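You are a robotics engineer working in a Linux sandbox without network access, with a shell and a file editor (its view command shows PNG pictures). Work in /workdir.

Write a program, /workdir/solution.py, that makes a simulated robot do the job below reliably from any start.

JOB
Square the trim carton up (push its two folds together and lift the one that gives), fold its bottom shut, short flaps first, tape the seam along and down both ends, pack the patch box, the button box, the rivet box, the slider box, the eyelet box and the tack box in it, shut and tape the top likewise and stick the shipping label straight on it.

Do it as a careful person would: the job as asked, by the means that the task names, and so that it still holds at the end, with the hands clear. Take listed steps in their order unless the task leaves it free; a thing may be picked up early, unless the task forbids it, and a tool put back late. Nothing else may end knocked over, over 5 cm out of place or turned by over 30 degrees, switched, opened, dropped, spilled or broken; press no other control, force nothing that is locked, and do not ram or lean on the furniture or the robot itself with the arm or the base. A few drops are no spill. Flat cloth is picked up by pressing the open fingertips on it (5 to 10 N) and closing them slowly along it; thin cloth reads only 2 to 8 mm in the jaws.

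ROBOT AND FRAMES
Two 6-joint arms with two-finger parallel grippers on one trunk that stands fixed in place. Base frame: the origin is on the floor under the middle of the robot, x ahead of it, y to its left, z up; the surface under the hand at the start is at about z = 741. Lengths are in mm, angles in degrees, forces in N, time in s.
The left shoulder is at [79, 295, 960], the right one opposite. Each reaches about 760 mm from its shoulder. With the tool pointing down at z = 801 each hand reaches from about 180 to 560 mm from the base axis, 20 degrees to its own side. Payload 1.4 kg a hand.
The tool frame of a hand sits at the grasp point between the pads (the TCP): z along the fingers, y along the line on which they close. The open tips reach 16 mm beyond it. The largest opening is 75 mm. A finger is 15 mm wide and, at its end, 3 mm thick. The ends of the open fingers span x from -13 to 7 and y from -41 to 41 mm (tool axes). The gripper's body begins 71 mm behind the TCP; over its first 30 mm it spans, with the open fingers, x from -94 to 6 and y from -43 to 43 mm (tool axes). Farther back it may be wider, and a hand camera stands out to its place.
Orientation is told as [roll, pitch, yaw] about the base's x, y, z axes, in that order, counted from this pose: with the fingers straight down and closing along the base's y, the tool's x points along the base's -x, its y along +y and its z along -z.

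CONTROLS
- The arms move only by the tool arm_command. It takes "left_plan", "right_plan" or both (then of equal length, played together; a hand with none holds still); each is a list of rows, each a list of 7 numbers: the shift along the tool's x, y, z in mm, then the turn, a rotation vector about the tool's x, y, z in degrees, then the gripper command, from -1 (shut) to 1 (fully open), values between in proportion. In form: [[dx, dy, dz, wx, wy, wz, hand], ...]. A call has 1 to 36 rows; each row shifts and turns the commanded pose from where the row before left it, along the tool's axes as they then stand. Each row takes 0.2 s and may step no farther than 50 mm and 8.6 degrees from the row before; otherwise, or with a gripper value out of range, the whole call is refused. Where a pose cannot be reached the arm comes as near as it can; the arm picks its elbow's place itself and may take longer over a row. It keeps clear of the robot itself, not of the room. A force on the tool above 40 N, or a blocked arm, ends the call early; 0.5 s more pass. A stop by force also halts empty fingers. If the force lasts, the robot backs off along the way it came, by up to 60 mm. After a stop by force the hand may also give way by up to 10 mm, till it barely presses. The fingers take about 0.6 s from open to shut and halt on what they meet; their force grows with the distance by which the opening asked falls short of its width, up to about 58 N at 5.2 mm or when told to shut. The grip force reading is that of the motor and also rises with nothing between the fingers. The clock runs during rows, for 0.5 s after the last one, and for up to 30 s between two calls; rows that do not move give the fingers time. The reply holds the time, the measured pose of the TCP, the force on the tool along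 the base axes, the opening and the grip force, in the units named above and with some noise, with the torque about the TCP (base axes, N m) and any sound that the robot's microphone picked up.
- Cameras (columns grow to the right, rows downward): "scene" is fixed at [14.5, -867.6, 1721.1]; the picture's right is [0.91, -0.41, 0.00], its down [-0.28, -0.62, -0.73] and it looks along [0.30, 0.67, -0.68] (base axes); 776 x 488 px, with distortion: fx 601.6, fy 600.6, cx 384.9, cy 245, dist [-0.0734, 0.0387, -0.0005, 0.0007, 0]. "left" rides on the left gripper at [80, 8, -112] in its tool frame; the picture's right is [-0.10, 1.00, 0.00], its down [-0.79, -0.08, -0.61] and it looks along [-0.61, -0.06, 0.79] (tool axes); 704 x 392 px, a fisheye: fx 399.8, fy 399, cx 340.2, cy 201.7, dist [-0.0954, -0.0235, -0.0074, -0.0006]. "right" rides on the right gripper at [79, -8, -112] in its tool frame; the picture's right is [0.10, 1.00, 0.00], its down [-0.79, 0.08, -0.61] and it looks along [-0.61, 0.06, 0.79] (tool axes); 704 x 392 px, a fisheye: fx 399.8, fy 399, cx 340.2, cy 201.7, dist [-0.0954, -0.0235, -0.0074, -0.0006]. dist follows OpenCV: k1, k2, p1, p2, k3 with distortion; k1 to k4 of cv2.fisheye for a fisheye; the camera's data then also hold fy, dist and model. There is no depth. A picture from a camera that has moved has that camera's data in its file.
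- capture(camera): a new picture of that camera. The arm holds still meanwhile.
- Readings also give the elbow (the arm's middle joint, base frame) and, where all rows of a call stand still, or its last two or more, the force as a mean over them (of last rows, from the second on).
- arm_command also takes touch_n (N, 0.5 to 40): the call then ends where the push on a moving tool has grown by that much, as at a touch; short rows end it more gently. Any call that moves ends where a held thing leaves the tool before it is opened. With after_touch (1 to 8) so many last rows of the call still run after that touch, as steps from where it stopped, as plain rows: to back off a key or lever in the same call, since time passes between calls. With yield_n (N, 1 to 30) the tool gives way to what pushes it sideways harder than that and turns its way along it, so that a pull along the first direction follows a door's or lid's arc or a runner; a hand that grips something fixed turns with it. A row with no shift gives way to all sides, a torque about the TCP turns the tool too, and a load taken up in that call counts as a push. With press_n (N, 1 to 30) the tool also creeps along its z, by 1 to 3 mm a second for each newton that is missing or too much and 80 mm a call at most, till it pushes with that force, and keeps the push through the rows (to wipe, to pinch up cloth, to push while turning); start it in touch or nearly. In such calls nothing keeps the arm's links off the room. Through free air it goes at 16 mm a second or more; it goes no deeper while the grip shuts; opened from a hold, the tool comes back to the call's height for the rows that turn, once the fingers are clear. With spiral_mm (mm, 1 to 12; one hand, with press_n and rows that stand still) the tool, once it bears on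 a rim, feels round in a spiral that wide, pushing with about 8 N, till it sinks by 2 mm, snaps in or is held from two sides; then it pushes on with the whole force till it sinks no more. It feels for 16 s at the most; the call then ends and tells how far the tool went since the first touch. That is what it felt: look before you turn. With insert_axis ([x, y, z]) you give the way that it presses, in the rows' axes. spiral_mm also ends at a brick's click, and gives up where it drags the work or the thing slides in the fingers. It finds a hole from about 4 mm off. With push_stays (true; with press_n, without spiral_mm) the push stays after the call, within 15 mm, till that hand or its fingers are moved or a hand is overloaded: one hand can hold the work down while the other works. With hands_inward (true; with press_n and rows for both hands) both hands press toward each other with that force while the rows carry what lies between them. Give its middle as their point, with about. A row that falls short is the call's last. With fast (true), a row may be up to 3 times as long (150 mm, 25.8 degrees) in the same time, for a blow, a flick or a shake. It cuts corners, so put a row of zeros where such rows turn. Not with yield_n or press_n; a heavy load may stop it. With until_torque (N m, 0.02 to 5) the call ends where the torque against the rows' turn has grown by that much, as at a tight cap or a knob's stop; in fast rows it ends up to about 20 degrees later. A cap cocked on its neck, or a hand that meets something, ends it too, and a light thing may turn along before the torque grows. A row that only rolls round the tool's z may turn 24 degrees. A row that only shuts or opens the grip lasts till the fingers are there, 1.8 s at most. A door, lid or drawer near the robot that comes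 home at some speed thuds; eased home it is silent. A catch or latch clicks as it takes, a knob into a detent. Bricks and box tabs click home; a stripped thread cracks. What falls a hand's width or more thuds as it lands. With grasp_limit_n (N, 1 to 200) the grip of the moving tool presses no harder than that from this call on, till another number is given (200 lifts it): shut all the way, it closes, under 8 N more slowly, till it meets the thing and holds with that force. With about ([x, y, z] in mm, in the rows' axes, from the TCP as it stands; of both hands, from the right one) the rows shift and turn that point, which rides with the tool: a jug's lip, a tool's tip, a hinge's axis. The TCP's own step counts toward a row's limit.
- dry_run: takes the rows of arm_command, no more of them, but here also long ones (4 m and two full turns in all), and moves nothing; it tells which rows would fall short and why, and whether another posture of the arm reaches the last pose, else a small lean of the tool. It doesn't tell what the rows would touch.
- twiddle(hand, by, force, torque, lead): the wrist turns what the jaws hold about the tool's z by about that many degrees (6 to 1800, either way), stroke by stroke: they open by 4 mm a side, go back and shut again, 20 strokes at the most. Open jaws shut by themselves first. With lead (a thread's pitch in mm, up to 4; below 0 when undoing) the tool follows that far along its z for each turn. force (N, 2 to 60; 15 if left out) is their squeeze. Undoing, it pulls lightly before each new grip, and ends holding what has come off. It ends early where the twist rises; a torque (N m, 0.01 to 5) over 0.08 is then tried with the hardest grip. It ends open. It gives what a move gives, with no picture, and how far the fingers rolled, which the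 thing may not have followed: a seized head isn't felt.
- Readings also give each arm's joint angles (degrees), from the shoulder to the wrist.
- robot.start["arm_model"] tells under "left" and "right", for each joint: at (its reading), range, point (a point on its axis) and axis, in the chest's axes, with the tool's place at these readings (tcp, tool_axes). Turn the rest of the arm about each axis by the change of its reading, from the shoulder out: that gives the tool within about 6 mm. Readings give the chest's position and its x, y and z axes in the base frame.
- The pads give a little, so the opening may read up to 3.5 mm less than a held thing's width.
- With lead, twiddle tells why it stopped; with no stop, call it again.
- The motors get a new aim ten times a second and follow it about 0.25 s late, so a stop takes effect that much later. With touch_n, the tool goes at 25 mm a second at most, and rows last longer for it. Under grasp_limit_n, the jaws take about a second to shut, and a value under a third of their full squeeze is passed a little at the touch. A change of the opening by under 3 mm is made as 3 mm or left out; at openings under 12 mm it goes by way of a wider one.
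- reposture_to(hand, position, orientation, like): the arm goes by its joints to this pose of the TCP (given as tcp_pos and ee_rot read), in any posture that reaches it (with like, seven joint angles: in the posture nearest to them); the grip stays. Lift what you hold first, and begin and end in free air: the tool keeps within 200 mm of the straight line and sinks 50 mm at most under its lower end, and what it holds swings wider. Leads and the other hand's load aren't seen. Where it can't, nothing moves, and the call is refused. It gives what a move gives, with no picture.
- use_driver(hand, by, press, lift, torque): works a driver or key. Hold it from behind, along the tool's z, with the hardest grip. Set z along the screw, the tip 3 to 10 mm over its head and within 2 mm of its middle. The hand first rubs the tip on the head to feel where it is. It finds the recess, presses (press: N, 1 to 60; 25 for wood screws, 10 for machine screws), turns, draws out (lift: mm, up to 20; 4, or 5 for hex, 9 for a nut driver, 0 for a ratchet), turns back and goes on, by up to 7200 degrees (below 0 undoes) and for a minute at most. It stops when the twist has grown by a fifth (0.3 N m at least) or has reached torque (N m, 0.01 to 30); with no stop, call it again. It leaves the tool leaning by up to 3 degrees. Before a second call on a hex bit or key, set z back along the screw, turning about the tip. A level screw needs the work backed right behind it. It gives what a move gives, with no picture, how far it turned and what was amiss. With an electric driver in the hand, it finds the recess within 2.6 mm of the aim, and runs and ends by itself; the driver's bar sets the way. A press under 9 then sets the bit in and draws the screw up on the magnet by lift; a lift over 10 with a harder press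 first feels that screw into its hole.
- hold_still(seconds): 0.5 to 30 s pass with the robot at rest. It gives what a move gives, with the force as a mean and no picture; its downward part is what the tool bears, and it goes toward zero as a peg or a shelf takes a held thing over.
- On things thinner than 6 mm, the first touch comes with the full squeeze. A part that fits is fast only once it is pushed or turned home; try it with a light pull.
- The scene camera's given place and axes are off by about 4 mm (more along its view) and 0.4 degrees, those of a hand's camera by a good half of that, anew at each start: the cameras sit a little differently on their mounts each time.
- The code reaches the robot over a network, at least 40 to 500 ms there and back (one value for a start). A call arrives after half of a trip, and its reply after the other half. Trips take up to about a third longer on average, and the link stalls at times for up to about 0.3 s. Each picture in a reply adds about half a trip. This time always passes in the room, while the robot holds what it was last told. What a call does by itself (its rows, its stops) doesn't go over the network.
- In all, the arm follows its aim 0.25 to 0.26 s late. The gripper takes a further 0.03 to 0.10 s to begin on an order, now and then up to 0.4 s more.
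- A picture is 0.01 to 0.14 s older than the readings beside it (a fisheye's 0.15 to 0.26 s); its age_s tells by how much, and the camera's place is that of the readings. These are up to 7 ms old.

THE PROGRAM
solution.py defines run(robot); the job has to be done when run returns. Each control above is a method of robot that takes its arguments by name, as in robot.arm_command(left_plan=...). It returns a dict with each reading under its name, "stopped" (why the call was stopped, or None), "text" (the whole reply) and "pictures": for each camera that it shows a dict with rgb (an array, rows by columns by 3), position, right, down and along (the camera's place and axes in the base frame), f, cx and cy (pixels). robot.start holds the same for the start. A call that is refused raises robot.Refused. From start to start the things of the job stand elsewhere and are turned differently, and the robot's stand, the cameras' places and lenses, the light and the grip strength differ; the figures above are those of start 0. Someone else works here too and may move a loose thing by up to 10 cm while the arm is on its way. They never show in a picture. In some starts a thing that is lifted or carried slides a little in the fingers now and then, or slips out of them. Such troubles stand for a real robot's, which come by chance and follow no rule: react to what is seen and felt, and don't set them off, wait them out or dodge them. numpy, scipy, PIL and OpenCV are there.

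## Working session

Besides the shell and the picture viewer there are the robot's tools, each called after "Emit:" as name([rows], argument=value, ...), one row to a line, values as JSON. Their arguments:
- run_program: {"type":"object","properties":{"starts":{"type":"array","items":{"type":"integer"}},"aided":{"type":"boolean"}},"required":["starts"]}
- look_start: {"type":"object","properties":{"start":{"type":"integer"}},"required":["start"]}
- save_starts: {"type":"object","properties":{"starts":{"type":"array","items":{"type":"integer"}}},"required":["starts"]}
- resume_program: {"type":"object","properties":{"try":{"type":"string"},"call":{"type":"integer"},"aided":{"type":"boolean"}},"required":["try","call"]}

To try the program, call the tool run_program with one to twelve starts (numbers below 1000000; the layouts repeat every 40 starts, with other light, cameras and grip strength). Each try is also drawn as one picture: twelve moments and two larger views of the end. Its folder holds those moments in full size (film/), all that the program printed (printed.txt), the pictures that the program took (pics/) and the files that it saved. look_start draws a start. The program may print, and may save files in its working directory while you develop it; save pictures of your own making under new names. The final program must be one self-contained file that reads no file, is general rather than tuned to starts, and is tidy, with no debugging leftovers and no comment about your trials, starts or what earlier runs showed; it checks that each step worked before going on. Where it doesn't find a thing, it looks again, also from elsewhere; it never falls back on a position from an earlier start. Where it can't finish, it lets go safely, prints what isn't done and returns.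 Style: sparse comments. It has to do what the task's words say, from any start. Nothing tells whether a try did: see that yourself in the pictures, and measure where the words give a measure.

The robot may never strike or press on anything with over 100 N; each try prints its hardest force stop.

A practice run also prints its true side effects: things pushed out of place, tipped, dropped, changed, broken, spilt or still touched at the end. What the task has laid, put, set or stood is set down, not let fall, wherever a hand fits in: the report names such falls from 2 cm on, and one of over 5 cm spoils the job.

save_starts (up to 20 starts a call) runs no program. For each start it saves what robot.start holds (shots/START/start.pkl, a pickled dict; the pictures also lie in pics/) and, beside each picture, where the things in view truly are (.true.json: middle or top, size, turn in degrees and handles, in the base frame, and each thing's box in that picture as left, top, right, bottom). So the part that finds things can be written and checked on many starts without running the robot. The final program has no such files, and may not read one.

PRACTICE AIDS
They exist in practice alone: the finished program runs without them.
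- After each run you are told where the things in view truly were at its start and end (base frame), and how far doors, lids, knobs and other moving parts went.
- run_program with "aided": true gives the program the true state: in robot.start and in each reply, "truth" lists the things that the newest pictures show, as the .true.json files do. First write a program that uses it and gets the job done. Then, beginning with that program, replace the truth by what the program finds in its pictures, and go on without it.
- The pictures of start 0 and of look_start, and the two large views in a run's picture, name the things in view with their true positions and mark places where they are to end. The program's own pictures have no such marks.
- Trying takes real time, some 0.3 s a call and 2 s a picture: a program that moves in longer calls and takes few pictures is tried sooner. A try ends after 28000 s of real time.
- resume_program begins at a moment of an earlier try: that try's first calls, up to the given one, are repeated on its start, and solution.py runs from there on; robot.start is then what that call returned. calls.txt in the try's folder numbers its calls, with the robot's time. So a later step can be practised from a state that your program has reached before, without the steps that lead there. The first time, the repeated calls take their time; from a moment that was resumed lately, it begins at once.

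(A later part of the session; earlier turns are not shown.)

```bash
cd /workdir && sed -n 230,444p src/d_see.py
```

```text
def carton_of(shape, shear=None, flaps=None):
    old = shape.source
    return Carton(shape.centre, shape.R, old.shear if shear is None else shear, old.flaps if flaps is None else flaps).rested(shape.centre, shape.R)


def fit_carton(views, guess, loose=(), wide=False):
    """The carton near a guess, or with wide, far from it and tipped over too; or None. The loose flaps may stand at any angle."""
    opening_up = abs(guess.end[2]) < 0.5 and guess.flaps.max() < 45
    guesses = [Carton(guess.centre, guess.R, shear, guess.flaps) for shear in ([2, *range(20, 101, 7)] if opening_up else [guess.shear])]
    if wide:
        tipped = [guess.rested(guess.centre, turn(guess.seam, angle) @ guess.R) for angle in (90, -90) if guess.shear > 70]
        guesses = [carton.rested(carton.centre, rz(yaw) @ carton.R) for carton in guesses[::2] + tipped for yaw in range(-80, 81, 20)]
    shapes = [carton_shape(carton.rested(carton.centre, carton.R), 24 if wide else 16) for carton in guesses]
    shape = locate(shapes, views, square(170, 8) if wide else square(50, 5), np.arange(-10, 11, 4 if wide else 2.5), 8, (4, 2.5, 1.5, 0.7)[not wide:])
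    shape = carton_shape(carton_of(shape))
    for rough in (True, False):
        for i in loose:
            most = 120 if i % 2 else 90
            angles = np.arange(-9, most + 1, 3) if rough else np.minimum(shape.source.flaps[i] + np.arange(-3, 4), most)
            options = [carton_shape(carton_of(shape, flaps=np.where(np.arange(8) == i, angle, shape.source.flaps))) for angle in angles]
            shape = best((option.scores(views).max() - 0.1 * min(abs(option.source.flaps[i] - guess.flaps[i]), 25), option) for option in options)
        shears = np.maximum(shape.source.shear + np.arange(-3, 4) * (2 if rough else 0.7), 2) if shape.source.shear > 2 else [2]
        shape = best(carton_shape(carton_of(shape, shear)).settled(views, (2, 1) if rough else (0.5,)) for shear in shears)
    return carton_of(shape) if sure(shape, views, 0.14 if wide else 0.19, -0.3) else None


def find_flat_carton(views):
    near = sorted(views, key=lambda view: -len([p for p in square(150, 75) + V(420, -50, TABLE) if showing([view], p)]))[:6]
    flat = Carton(V(0, 0, 0), lying(0), 2).rested((420, -50), lying(0))
    shapes = [carton_shape(flat, 25).moved(0, yaw) for yaw in range(-48, 49, 16)]
    shape = locate(shapes, near, square(200, 8), (-6, -2, 2, 6), 8, (3, 2))
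    shape = carton_shape(carton_of(shape)).settled(views, (1.5, 0.7))[1]
    return carton_of(shape) if sure(shape, views, 0.1, -0.2) else None


# ---------------------------------------------------------------- seeing the other things

def painted(views, paint, spots, radius=0):
    """Roughly the share of the pictures that show a paint on the near side of each spot; steep views count most."""
    found, seen = 0, 0.05
    for view in views:
        away = (spots - view.p) * V(1, 1, 0)
        local = np.float32((spots - view.p - radius * away / (np.linalg.norm(away, axis=-1, keepdims=True) + 30)) @ view.R)
        weight = (view.p[2] - spots[..., 2]) ** 2 / (local * local).sum(-1)
        found += weight * np.maximum(evidence(view, 0, local, LAYER[paint]), 0)
        seen += weight * evidence(view, 0, local, LAYER["any"])
    return np.float32(found / seen)


def level_grid(z, step=5):
    return np.stack(np.broadcast_arrays(np.arange(150, 901, step)[:, None], np.arange(-950, 801, step), z), -1)


def blobs(views, paint, z, size, table, count=4, radius=0):
    """The likeliest places of a patch of paint, about size across, at a height over the table."""
    spots = level_grid(z)
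    share = painted(views, paint, spots, radius)
    heat = (blur(share, size / 18) - 0.8 * blur(share, size / 6)) * table.under(spots, 20)
    peaks = np.argwhere((heat == cv2.dilate(heat, np.ones((7, 7)))) & (heat > 0.02))
    return [spots[i, j] for i, j in sorted(peaks, key=lambda k: -heat[k[0], k[1]])[:count]]


def search(views, spots, fit, screens=()):
    """The best of the shapes that a function fits about some spots; or None."""
    fits = []
    for spot in spots:
        near = showing(views, spot, screens)[:6]
        if near:
            shape = fit(near, spot).settled(near, (1, 0.5))[1]
            edges, paint, share = shape.support(near)
            fits.append(((edges + 0.3 * paint) * min(share + 0.3, 1), (shape, near)))
    return best(fits)[0] if fits and sure(*best(fits), 0.08, 0.04, 0.3) else None


def box_shape(name, place, R, spacing=5):
    """R's last column points out of the label."""
    half = BOXES[name] / 2
    centre = V(*place[:2], TABLE + np.abs(R[2]) @ half)
    sheets, label = faces(block(centre, half, R)), block(centre + R[:, 2] * half[2], half * V(0.88, 0.8, 0), R)
    shape = Shape(centre, R, spacing, sheets)
    for k, sheet in enumerate(sheets):
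        shape.outline(sheet, 0.6)
        if k != 4:
            shape.fill(sheet, BOX_PAINT[name], 0.5)
    shape.outline(label)
    shape.fill(label, "white", 0.3)
    shape.outline(block(label[0], half * V(0.94, 0.9, 0), R), 0.3, BOX_PAINT[name])
    return shape


def box_of(name, shape):
    """The block, with its longer level side first, that a fitted box fills."""
    up = np.abs(shape.R[2]).argmax()
    order = [i for i in range(3) if i != up] + [up]
    return block(shape.centre, BOXES[name][order] / 2, rz(heading(shape.R[:, order[0]])))


def box_about(name, tipped, views, spot):
    tilts = (np.eye(3), turn(EX, 180), turn(EX, 90), turn(EX, -90), turn(EY, 90), turn(EY, -90))[:6 if tipped else 1]
    shapes = [shape.moved(0, yaw) for shape in [box_shape(name, spot, R, 8) for R in tilts] for yaw in range(0, 180, 15)]
    shape = locate(shapes, views, square(28, 4), (0,))
    return box_shape(name, shape.centre, shape.R)


def fit_box(view, name, guess, share=0.25):
    """The box near a guess, however it lies; or None."""
    shape = close_up([box_shape(name, guess[0], rz(yaw) @ guess[1]) for yaw in (-15, 0, 15)], view, 20, (-5, 0, 5))
    if shape.support([view])[1] < 0.7:
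        shape = close_up([shape, box_about(name, True, [view], guess[0])], view, 5, (-2, 0, 2))
    centre, R, half = box_of(name, shape)
    return (centre, R if R[:, 0] @ guess[1][:, 0] > 0 else R @ rz(180), half) if sure(shape, [view], 0.1, 0.3, share) else None


def find_box(views, name, table, others, tipped):
    """A box anywhere on the table but at the blocks of other things."""
    spots = [spot for spot in blobs(views, BOX_PAINT[name], TABLE + 16, 55, table, 9, 30) if distance([spot], others) > 18]
    shape = search(views, spots[:4], partial(box_about, name, tipped), others)
    return shape and box_of(name, shape)


def in_carton(views, name, carton):
    """Whether a box's colour shows through the mouth of the open carton."""
    mouth = carton.top() + EZ * 30 + (square(100, 2) * V(1, 0.7, 0)).reshape(101, 101, 3) @ carton.R.T
    seen = [(evidence(view, 1, (mouth - view.p) @ view.R, LAYER[BOX_PAINT[name]]) > 0.3).sum() for view in views]
    note("   %s in the carton: %s" % (name, seen))
    return max(seen) > 6


def gun_shape(origin, R, spacing=6):
    handle = block(origin + R @ V(-60, 0, 1), (65, 10.3, 12), R)
    shape = Shape(origin, R, spacing, faces(handle))
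    for sheet in faces(handle):
        shape.fill(sheet, "red", 0.4)
        shape.outline(sheet, 0.7)
    hub = origin + R @ HUB
    spokes = np.array([R @ V(cos(a), sin(a), 0) for a in np.arange(0, 360, 1.3 * spacing)])
    for radius, paint, weight in ((18, "red", 0.2), (31, "red", 0.4), (35.5, None, 1), (46, "tape", 0.4), (52.5, None, 0.7)):
        shape.dots(hub + spokes * radius, paint, weight, np.cross(EZ, spokes))
    return shape


def fit_gun(view, guess):
    shape = locate([gun_shape(guess[0], rz(yaw) @ guess[1]) for yaw in (-12, 0, 12)], [view], square(27, 3), (-4, 0, 4), 6, (2.1, 1, 0.5))
    return (shape.centre, shape.R) if sure(shape, [view], 0.18, 0.12, 0.1) else None


def gun_about(views, spot):
    shapes = [gun_shape(V(*spot[:2], GUN_HEIGHT) - rz(yaw) @ HUB * V(1, 1, 0), rz(yaw), 12) for yaw in range(0, 360, 8)]
    shape = locate(shapes, views, square(45, 5), (0,), 6, (4, 2.5, 1.5))
    return gun_shape(shape.centre, shape.R)


def find_gun(views, table):
    shape = search(views, blobs(views, "tape", GUN_HEIGHT + 10, 130, table), gun_about)
    return shape and (shape.centre, shape.R)


def label_shape(centre, R, feeder, spacing=5):
    sheet = block(centre - EZ * 2.5 * feeder, (LABEL[1] / 2, LABEL[0] / 2, 0), R)
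    body = faces(block(centre + R @ V(-62, 0, -40), (57, 57, 34), R)) if feeder else []
    shape = Shape(centre, R, spacing, body + [sheet])
    shape.outline(sheet)
    shape.outline(block(sheet[0], sheet[2] - 3, R), 0.5, "white")
    for face in body:
        shape.outline(face, 0.25)
        shape.fill(face, "grey", 0.4, 3)
    return shape


def fit_label(view, guess, feeder=False):
    shapes, turns = [label_shape(*guess, feeder)], np.arange(-9, 10, 3)
    shape = close_up(shapes, view, 15, turns) if feeder else locate(shapes, [view], square(20, 2.5), turns, 4, (2.1, 1, 0.5))
    return (shape.centre, shape.R) if sure(shape, [view], 0.12, 0.55) else None


def label_about(views, spot):
    shapes = [label_shape(V(*spot[:2], FEEDER_TOP) + rz(yaw) @ EX * 58, rz(yaw), True, 10) for yaw in range(120, 241, 8)]
    shape = locate(shapes, views, square(45, 5), (0,), 4)
    return label_shape(shape.centre, shape.R, True)


def find_label(views, table):
    shape = search(views, blobs(views, "grey", FEEDER_TOP - 35, 120, table), label_about)
    return shape and (shape.centre, shape.R)


def find_leaflet(views):
    """A block that covers the leaflet, which leans back at the rear of the table."""
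    foot, slope, half = V(0, 0, TABLE), turn(EY, -56.5), V(155, 211, 0)
    sheet, shape = block(foot + slope[:, 0] * half[0], half, slope), Shape(foot, np.eye(3), 30)
    shape.outline(sheet)
    shape.outline(block(sheet[0], half - 12, slope), 0.5, "white")
    shape.fill(sheet, "wood", -0.2, 2)
    shifts = np.array([(x, y, 0) for x in range(540, 830, 9) for y in range(-260, 260, 12)], float)
    shape = locate([shape], views[::2], shifts, np.arange(-20, 21, 5), 4, (5, 2.5, 1.5))
    note("leaflet %s %.0f" % (I(shape.centre), heading(shape.R[:, 0])))
    return block(shape.centre + shape.R @ slope @ V(half[0], 0, -70), half + V(10, 4, 73), shape.R @ slope) if sure(shape, views, 0.1, 0.4) else None


class Table:
    """Where the wooden table ends; its edges run along the robot's axes."""

    def __init__(self, views):
        spots = level_grid(TABLE)
        x, y = spots[:, 0, 0], spots[0, :, 1]
        wood = painted(views, "wood", spots) - painted(views, "white", spots) - 0.15
        along, across = np.cumsum(wood[(x > 330) & (x < 760)].mean(0)), np.cumsum(wood[:, (y > -560) & (y < 420)].mean(1))
        self.near, self.left, self.right = x[across[x < 400].argmin()] + 3, y[y > 300][along[y > 300].argmax()] + 2, y[along[y < -400].argmin()] + 3

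    def under(self, points, beyond=0):
        return (points[..., 0] > self.near - beyond) & (points[..., 1] < self.left + beyond) & (points[..., 1] > self.right - beyond)

    def holds(self, points, margin=8):
        return bool(self.under(points, -margin).all())
```

```bash
cd /workdir && cat tmp/ed.py && python3 - <<'EOF'
import re
p='src/d_see.py'; s=open(p).read()
s=s.replace('''    coarse, fine = [], []
    for edges in edge_maps(rgb):
        spread = blur(cv2.dilate(edges, np.ones((5, 5))), 2)
        coarse.append(2 * (spread - cv2.blur(spread, (31, 31))))
        fine.append(2 * (blur(cv2.dilate(edges, np.ones((3, 3))), 1) - cv2.blur(edges, (21, 21))) - 0.25)
''','''    coarse, fine = (np.empty((BINS + len(PAINTS), *clear[::k, ::k].shape), np.uint8) for k in (2, 1))

    def keep(layer, *maps):
        rough, fine[layer] = (128 + 127 * np.clip(values, -1, 1) * clear for values in maps)
        coarse[layer] = rough[::2, ::2]

    for layer, edges in enumerate(edge_maps(rgb)):
        spread = blur(cv2.dilate(edges, np.ones((5, 5))), 2)
        keep(layer, 2 * (spread - cv2.blur(spread, (31, 31))), 2 * (blur(cv2.dilate(edges, np.ones((3, 3))), 1) - cv2.blur(edges, (21, 21))) - 0.25)
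''')
s=s.replace('''        fine.append(np.clip(np.min(within, 0), -1, int(name != "card")))
        coarse.append(blur(fine[-1], 2))
    return [np.uint8(128 + 127 * np.clip(np.array(maps), -1, 1) * clear).reshape(-1, view.w) for maps in (coarse, fine)]
''','''        paint = np.clip(np.min(within, 0), -1, int(name != "card"))
        keep(LAYER[name], blur(paint, 2), paint)
    return coarse, fine
''')
s=s.replace('''"""A picture's edge and colour maps, one below the other, coarse and fine; 128 stands for no evidence."""''','''"""A picture's edge and colour maps, coarse (at half size) and fine; 128 stands for no evidence."""''')
s=s.replace('''    u, v = np.moveaxis(view.local(local).astype(np.float32), -1, 0)
    v = np.where((v >= 0) & (v <= view.h - 1) & (local[..., 2] > 0), v + np.float32(layers * view.h), np.float32(-9))
    return (cv2.remap(view.maps[level], u, v, cv2.INTER_LINEAR, borderValue=128) - np.float32(128)) / 127
''','''    _, h, w = view.maps[level].shape
    u, v = np.moveaxis(view.local(local).astype(np.float32) / (2 - level), -1, 0)
    v = np.where((v >= 0) & (v <= h - 1) & (local[..., 2] > 0), v + np.float32(layers * h), np.float32(-9))
    return (cv2.remap(view.maps[level].reshape(-1, w), u, v, cv2.INTER_LINEAR, borderValue=128) - np.float32(128)) / 127
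''')
open(p,'w').write(s)
EOF
cd tmp; export OMP_NUM_THREADS=1 OPENBLAS_NUM_THREADS=1; python3 mem.py; time python3 ts.py plcgb 2>&1 | cut -c1-260
```

```text
def sub(f,a,b):
    f='/workdir/'+f; s=open(f).read(); assert s.count(a)==1,(f,a,s.count(a)); open(f,'w').write(s.replace(a,b))
def between(f,a,z,b):
    """replace from the start of a up to (not including) z"""
    f='/workdir/'+f; s=open(f).read(); assert s.count(a)==1,(f,a,s.count(a)); i=s.index(a); j=s.index(z,i+1) if z else len(s); open(f,'w').write(s[:i]+b+s[j:])
start anon 52116 kB peak 101680 kB 0 s
loaded anon 71000 kB peak 122016 kB 1 s
calib anon 82272 kB peak 190168 kB 6 s
table anon 246524 kB peak 335332 kB 9 s
leaflet anon 252248 kB peak 335332 kB 10 s
label anon 252260 kB peak 335332 kB 13 s
gun anon 252264 kB peak 335332 kB 16 s
boxes anon 252264 kB peak 335332 kB 21 s
carton anon 258360 kB peak 340424 kB 27 s
end anon 63812 kB peak 340424 kB 27 s
0: table near 223 left 512 (512) right -767    46,88,899leaflet 692,-1,741 -0 (685)   carton at 476,-134 6 e 0,2,-1 0.3 31,0,597   label e 0,2,0 -1.1 43,85,289   gun e 3,2,0 2.3 36,83,206
  pat -2,-1 1 34,26,345| but -2,0 -1 26,34,364| riv -1,-1 1 28,29,218| sli 0,0 1 33,73,291| eye -2,1 0 20,35,378| tac -4,2 -0 21,50,356|
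1: table near 178 left 567 (567) right -722    40,89,838leaflet 652,105,741 -6 (660)   carton at 333,-102 -7 e 1,1,-1 0.1 33,0,341   label e 2,2,0 0.2 39,97,311   gun e 0,5,0 1.0 27,74,286
  pat 0,0 1 28,21,347| but 0,1 0 23,35,363| riv 0,0 1 32,21,221| sli -2,0 1 29,46,351| eye 0,0 1 25,38,338| tac -4,-2 1 16,36,384|
2: table near 273 left 562 (562) right -722    47,90,864leaflet 724,96,741 -3 (730)   carton at 460,-62 5 e 0,0,-1 0.3 34,0,606   label e 2,1,0 -0.5 41,95,282   gun e 0,3,0 1.0 23,68,285
  pat -2,0 2 23,43,333| but -2,-1 1 26,46,327| riv -2,-1 2 26,21,271| sli -4,0 -0 28,51,373| eye -4,3 1 22,38,369| tac -1,-1 0 25,42,337|
3: table near 273 left 467 (467) right -822    40,82,905leaflet 700,-133,741 11 (680)   carton at 466,-166 3 e -1,0,-1 0.4 36,0,527   label e -4,6,0 -2.2 38,78,321   gun e 1,3,0 2.0 30,79,267
  pat -9,1 -4 16,7,334| but -1,-1 -0 26,7,352| riv 0,0 1 22,36,337| sli -1,0 -0 27,61,316| eye -3,0 1 21,36,371| tac -4,2 -0 14,21,290|
4: table near 223 left 417 (417) right -872    40,81,933leaflet 685,-114,741 4 (660)   carton at 388,-240 3 e 1,1,-1 0.4 39,0,338   label e 0,2,0 0.7 40,82,231   gun e 2,3,0 2.0 27,63,216
  pat 0,1 -0 36,49,259| but 0,0 1 33,24,375| riv 2,1 -0 34,37,218| sli -8,-2 0 17,36,344| eye -4,2 1 23,38,329| tac 0,0 -0 25,27,369|
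5: table near 328 left 607 (607) right -677    47,91,784leaflet 770,167,741 0 (770)   carton at 469,-14 2 e 0,0,-1 0.3 32,0,662   label e 2,1,0 -0.8 39,95,323   gun e 1,1,0 1.0 32,89,196
  pat -9,-13 -4 35,14,351| but -3,-6 -0 35,18,346| riv 1,-2 2 29,24,240| sli -1,-3 0 31,66,321| eye -3,-4 2 32,34,342| tac -6,3 0 17,37,367|
6: table near 223 left 462 (462) right -822    42,86,1001leaflet 660,-118,741 4 (690)   carton at 429,-164 -23 e 0,-2,-1 0.2 28,0,464   label e 1,-3,0 0.6 36,91,236   gun e -2,1,0 0.7 28,85,263
  pat -1,0 1 27,30,369| but 0,-2 -1 25,42,341| riv 0,-1 0 24,49,340| sli 2,2 -0 28,29,277| eye -4,-4 -0 27,28,375| tac -5,2 1 13,19,370|
7: table near 223 left 512 (512) right -777    42,90,873leaflet 688,90,741 -1 (690)   carton at 402,-119 -2 e 0,0,-1 0.2 34,0,425   label e 2,1,0 -0.4 37,91,257   gun e 1,4,0 1.3 28,78,299
  pat -4,0 2 22,33,368| but 0,0 -0 31,28,300| riv -5,2 0 12,29,356| sli -4,0 0 24,54,331| eye -6,-1 -2 18,28,363| tac 0,-1 1 23,30,275|
8: table near 178 left 512 (512) right -777    38,89,938leaflet 650,-49,741 6 (630)   carton at 334,-138 3 e 1,2,-1 -0.1 34,0,328   label e -1,0,0 -0.1 39,95,176   gun e 0,3,0 1.3 31,81,286
  pat 0,0 -0 25,33,363| but 0,2 -2 25,37,243| riv -1,-1 2 27,34,337| sli 1,-2 -1 30,44,299| eye 1,0 -1 27,19,325| tac -2,-1 -2 27,46,327|
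9: table near 198 left 562 (562) right -722    40,91,889leaflet 640,39,741 -7 (640)   carton at 347,-97 -14 e -1,0,-1 0.2 31,0,399   label e -1,2,0 0.1 43,92,284   gun e 1,1,0 1.7 29,85,231
  pat -3,-4 -0 35,23,343| but -1,0 -1 29,15,257| riv -1,-2 1 25,50,330| sli 0,-1 -0 35,63,292| eye -2,0 1 24,20,325| tac -5,-2 -2 12,34,367|
10: table near 223 left 512 (512) right -772    43,84,976leaflet 694,-40,741 3 (700)   carton at 442,-116 -9 e 1,0,-1 0.3 31,0,517   label e 3,1,0 -0.6 36,90,301   gun e -1,3,0 1.0 25,78,236
  pat 0,0 1 26,19,255| but -4,2 -2 19,26,361| riv -3,0 2 26,40,357| sli -2,1 0 22,38,381| eye 0,-2 -0 32,21,342| tac -1,1 -0 20,44,368|
11: table near 178 left 512 (512) right -772    39,91,950leaflet 610,32,741 -4 (585)   carton at 379,-114 -15 e -1,0,-1 0.0 30,0,426   label e -1,1,0 0.1 44,96,146   gun e 2,2,0 1.3 37,77,221
  pat -2,-2 0 29,24,355| but -1,0 2 16,28,334| riv 1,0 1 29,20,283| sli 0,0 2 26,59,340| eye 0,0 0 29,50,302| tac 0,2 0 24,12,193|
12: table near 223 left 462 (462) right -832    40,86,952leaflet 675,-106,741 -2 (675)   carton at 471,-170 7 e 1,-2,-1 0.1 31,0,565   label e 2,-3,0 -0.7 38,93,239   gun None 34,86,199
  pat -1,-2 -1 22,27,366| but 0,-2 1 22,31,297| riv 1,-2 2 31,36,271| sli 0,-2 0 19,44,278| eye -2,-3 1 27,35,381| tac -3,-1 1 18,34,355|
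13: table near 268 left 612 (612) right -677    40,84,945leaflet 751,30,741 3 (745)   carton at 428,-37 8 e 0,0,-1 0.2 35,0,543   label e 0,1,0 -0.4 44,93,256   gun e -1,2,0 1.3 32,67,220
  pat 0,0 -0 30,46,319| but -5,2 1 8,14,358| riv -6,0 -0 21,13,370| sli 1,-1 -1 36,45,207| eye -5,-8 -5 22,16,389| tac -6,-7 5 23,15,319|
14: table near 183 left 467 (467) right -822    42,88,934leaflet 632,-72,741 -4 (615)   carton at 335,-168 12 e 0,2,-1 0.1 30,0,282   label e 4,1,0 -0.0 35,95,149   gun e 3,2,0 2.3 25,79,241
  pat -3,0 1 25,32,356| but -1,0 -0 27,37,348| riv -1,1 -0 24,46,296| sli -1,-2 1 27,33,339| eye -4,1 1 18,39,391| tac -2,0 -0 20,41,317|
15: table near 173 left 417 (417) right -862    41,83,940leaflet 658,-103,741 -2 (665)   carton at 374,-227 -6 e 1,1,-1 0.8 29,0,337   label e 0,4,0 1.3 33,79,220   gun e 5,4,0 2.3 29,60,257
  pat -1,1 0 32,42,316| but -1,1 0 24,15,281| riv -3,1 1 19,27,380| sli -2,1 0 32,68,285| eye -4,2 -1 26,30,404| tac -3,2 2 26,20,293|
16: table near 223 left 462 (467) right -822    41,88,918leaflet 668,-1,741 -14 (640)   carton at 465,-164 -6 e 1,-1,-1 0.4 29,0,562   label e 4,-2,0 0.1 36,88,202   gun e 3,2,0 1.7 32,89,201
  pat 0,-1 1 29,41,309| but 1,-2 -0 26,46,357| riv -2,0 1 21,31,326| sli 0,-1 -0 28,55,291| eye 0,-1 -0 20,42,308| tac 1,-2 -1 26,37,287|
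17: table near 273 left 467 (467) right -817    40,87,993leaflet 692,-139,741 -4 (680)   carton at 462,-176 -33 e 0,-1,-1 0.1 31,0,517   label e -4,1,0 -0.1 39,88,351   gun e -1,3,0 1.0 32,87,183
  pat 1,0 1 30,29,333| but -2,-4 0 25,9,362| riv -1,-2 0 25,39,355| sli -2,0 0 30,53,366| eye 0,0 -1 28,42,343| tac -4,0 -0 21,31,376|
18: table near 173 left 562 (562) right -722    41,91,910leaflet 646,40,741 0 (655)   carton at 317,-45 3 e 0,-3,-1 0.6 24,0,334   label e 2,2,0 0.0 37,93,252   gun e 3,3,0 1.7 29,82,262
  pat -4,1 3 18,27,336| but -3,-1 -0 30,26,234| riv -2,-1 1 26,53,330| sli -2,0 4 28,16,301| eye -6,-2 0 26,46,332| tac -5,1 -1 10,41,369|
19: table near 183 left 467 (467) right -822    41,87,915leaflet 654,-52,741 3 (655)   carton at 441,-186 -10 e 2,-2,-1 0.8 29,0,476   label e 3,0,0 -0.2 39,91,314   gun e 2,2,0 1.3 37,79,226
  pat 0,0 1 26,41,370| but 0,-1 1 22,7,251| riv -2,0 -2 18,29,329| sli -3,0 2 21,54,377| eye 2,-4 2 37,27,333| tac -2,-1 3 16,18,367|
real	4m45.998s
user	9m0.911s
sys	0m15.647s
```

```bash
cd /workdir && NOMOCK=1 python3 mk.py t1.py && rm -rf runs/087_start*/pics
```

```text
(no output)
```

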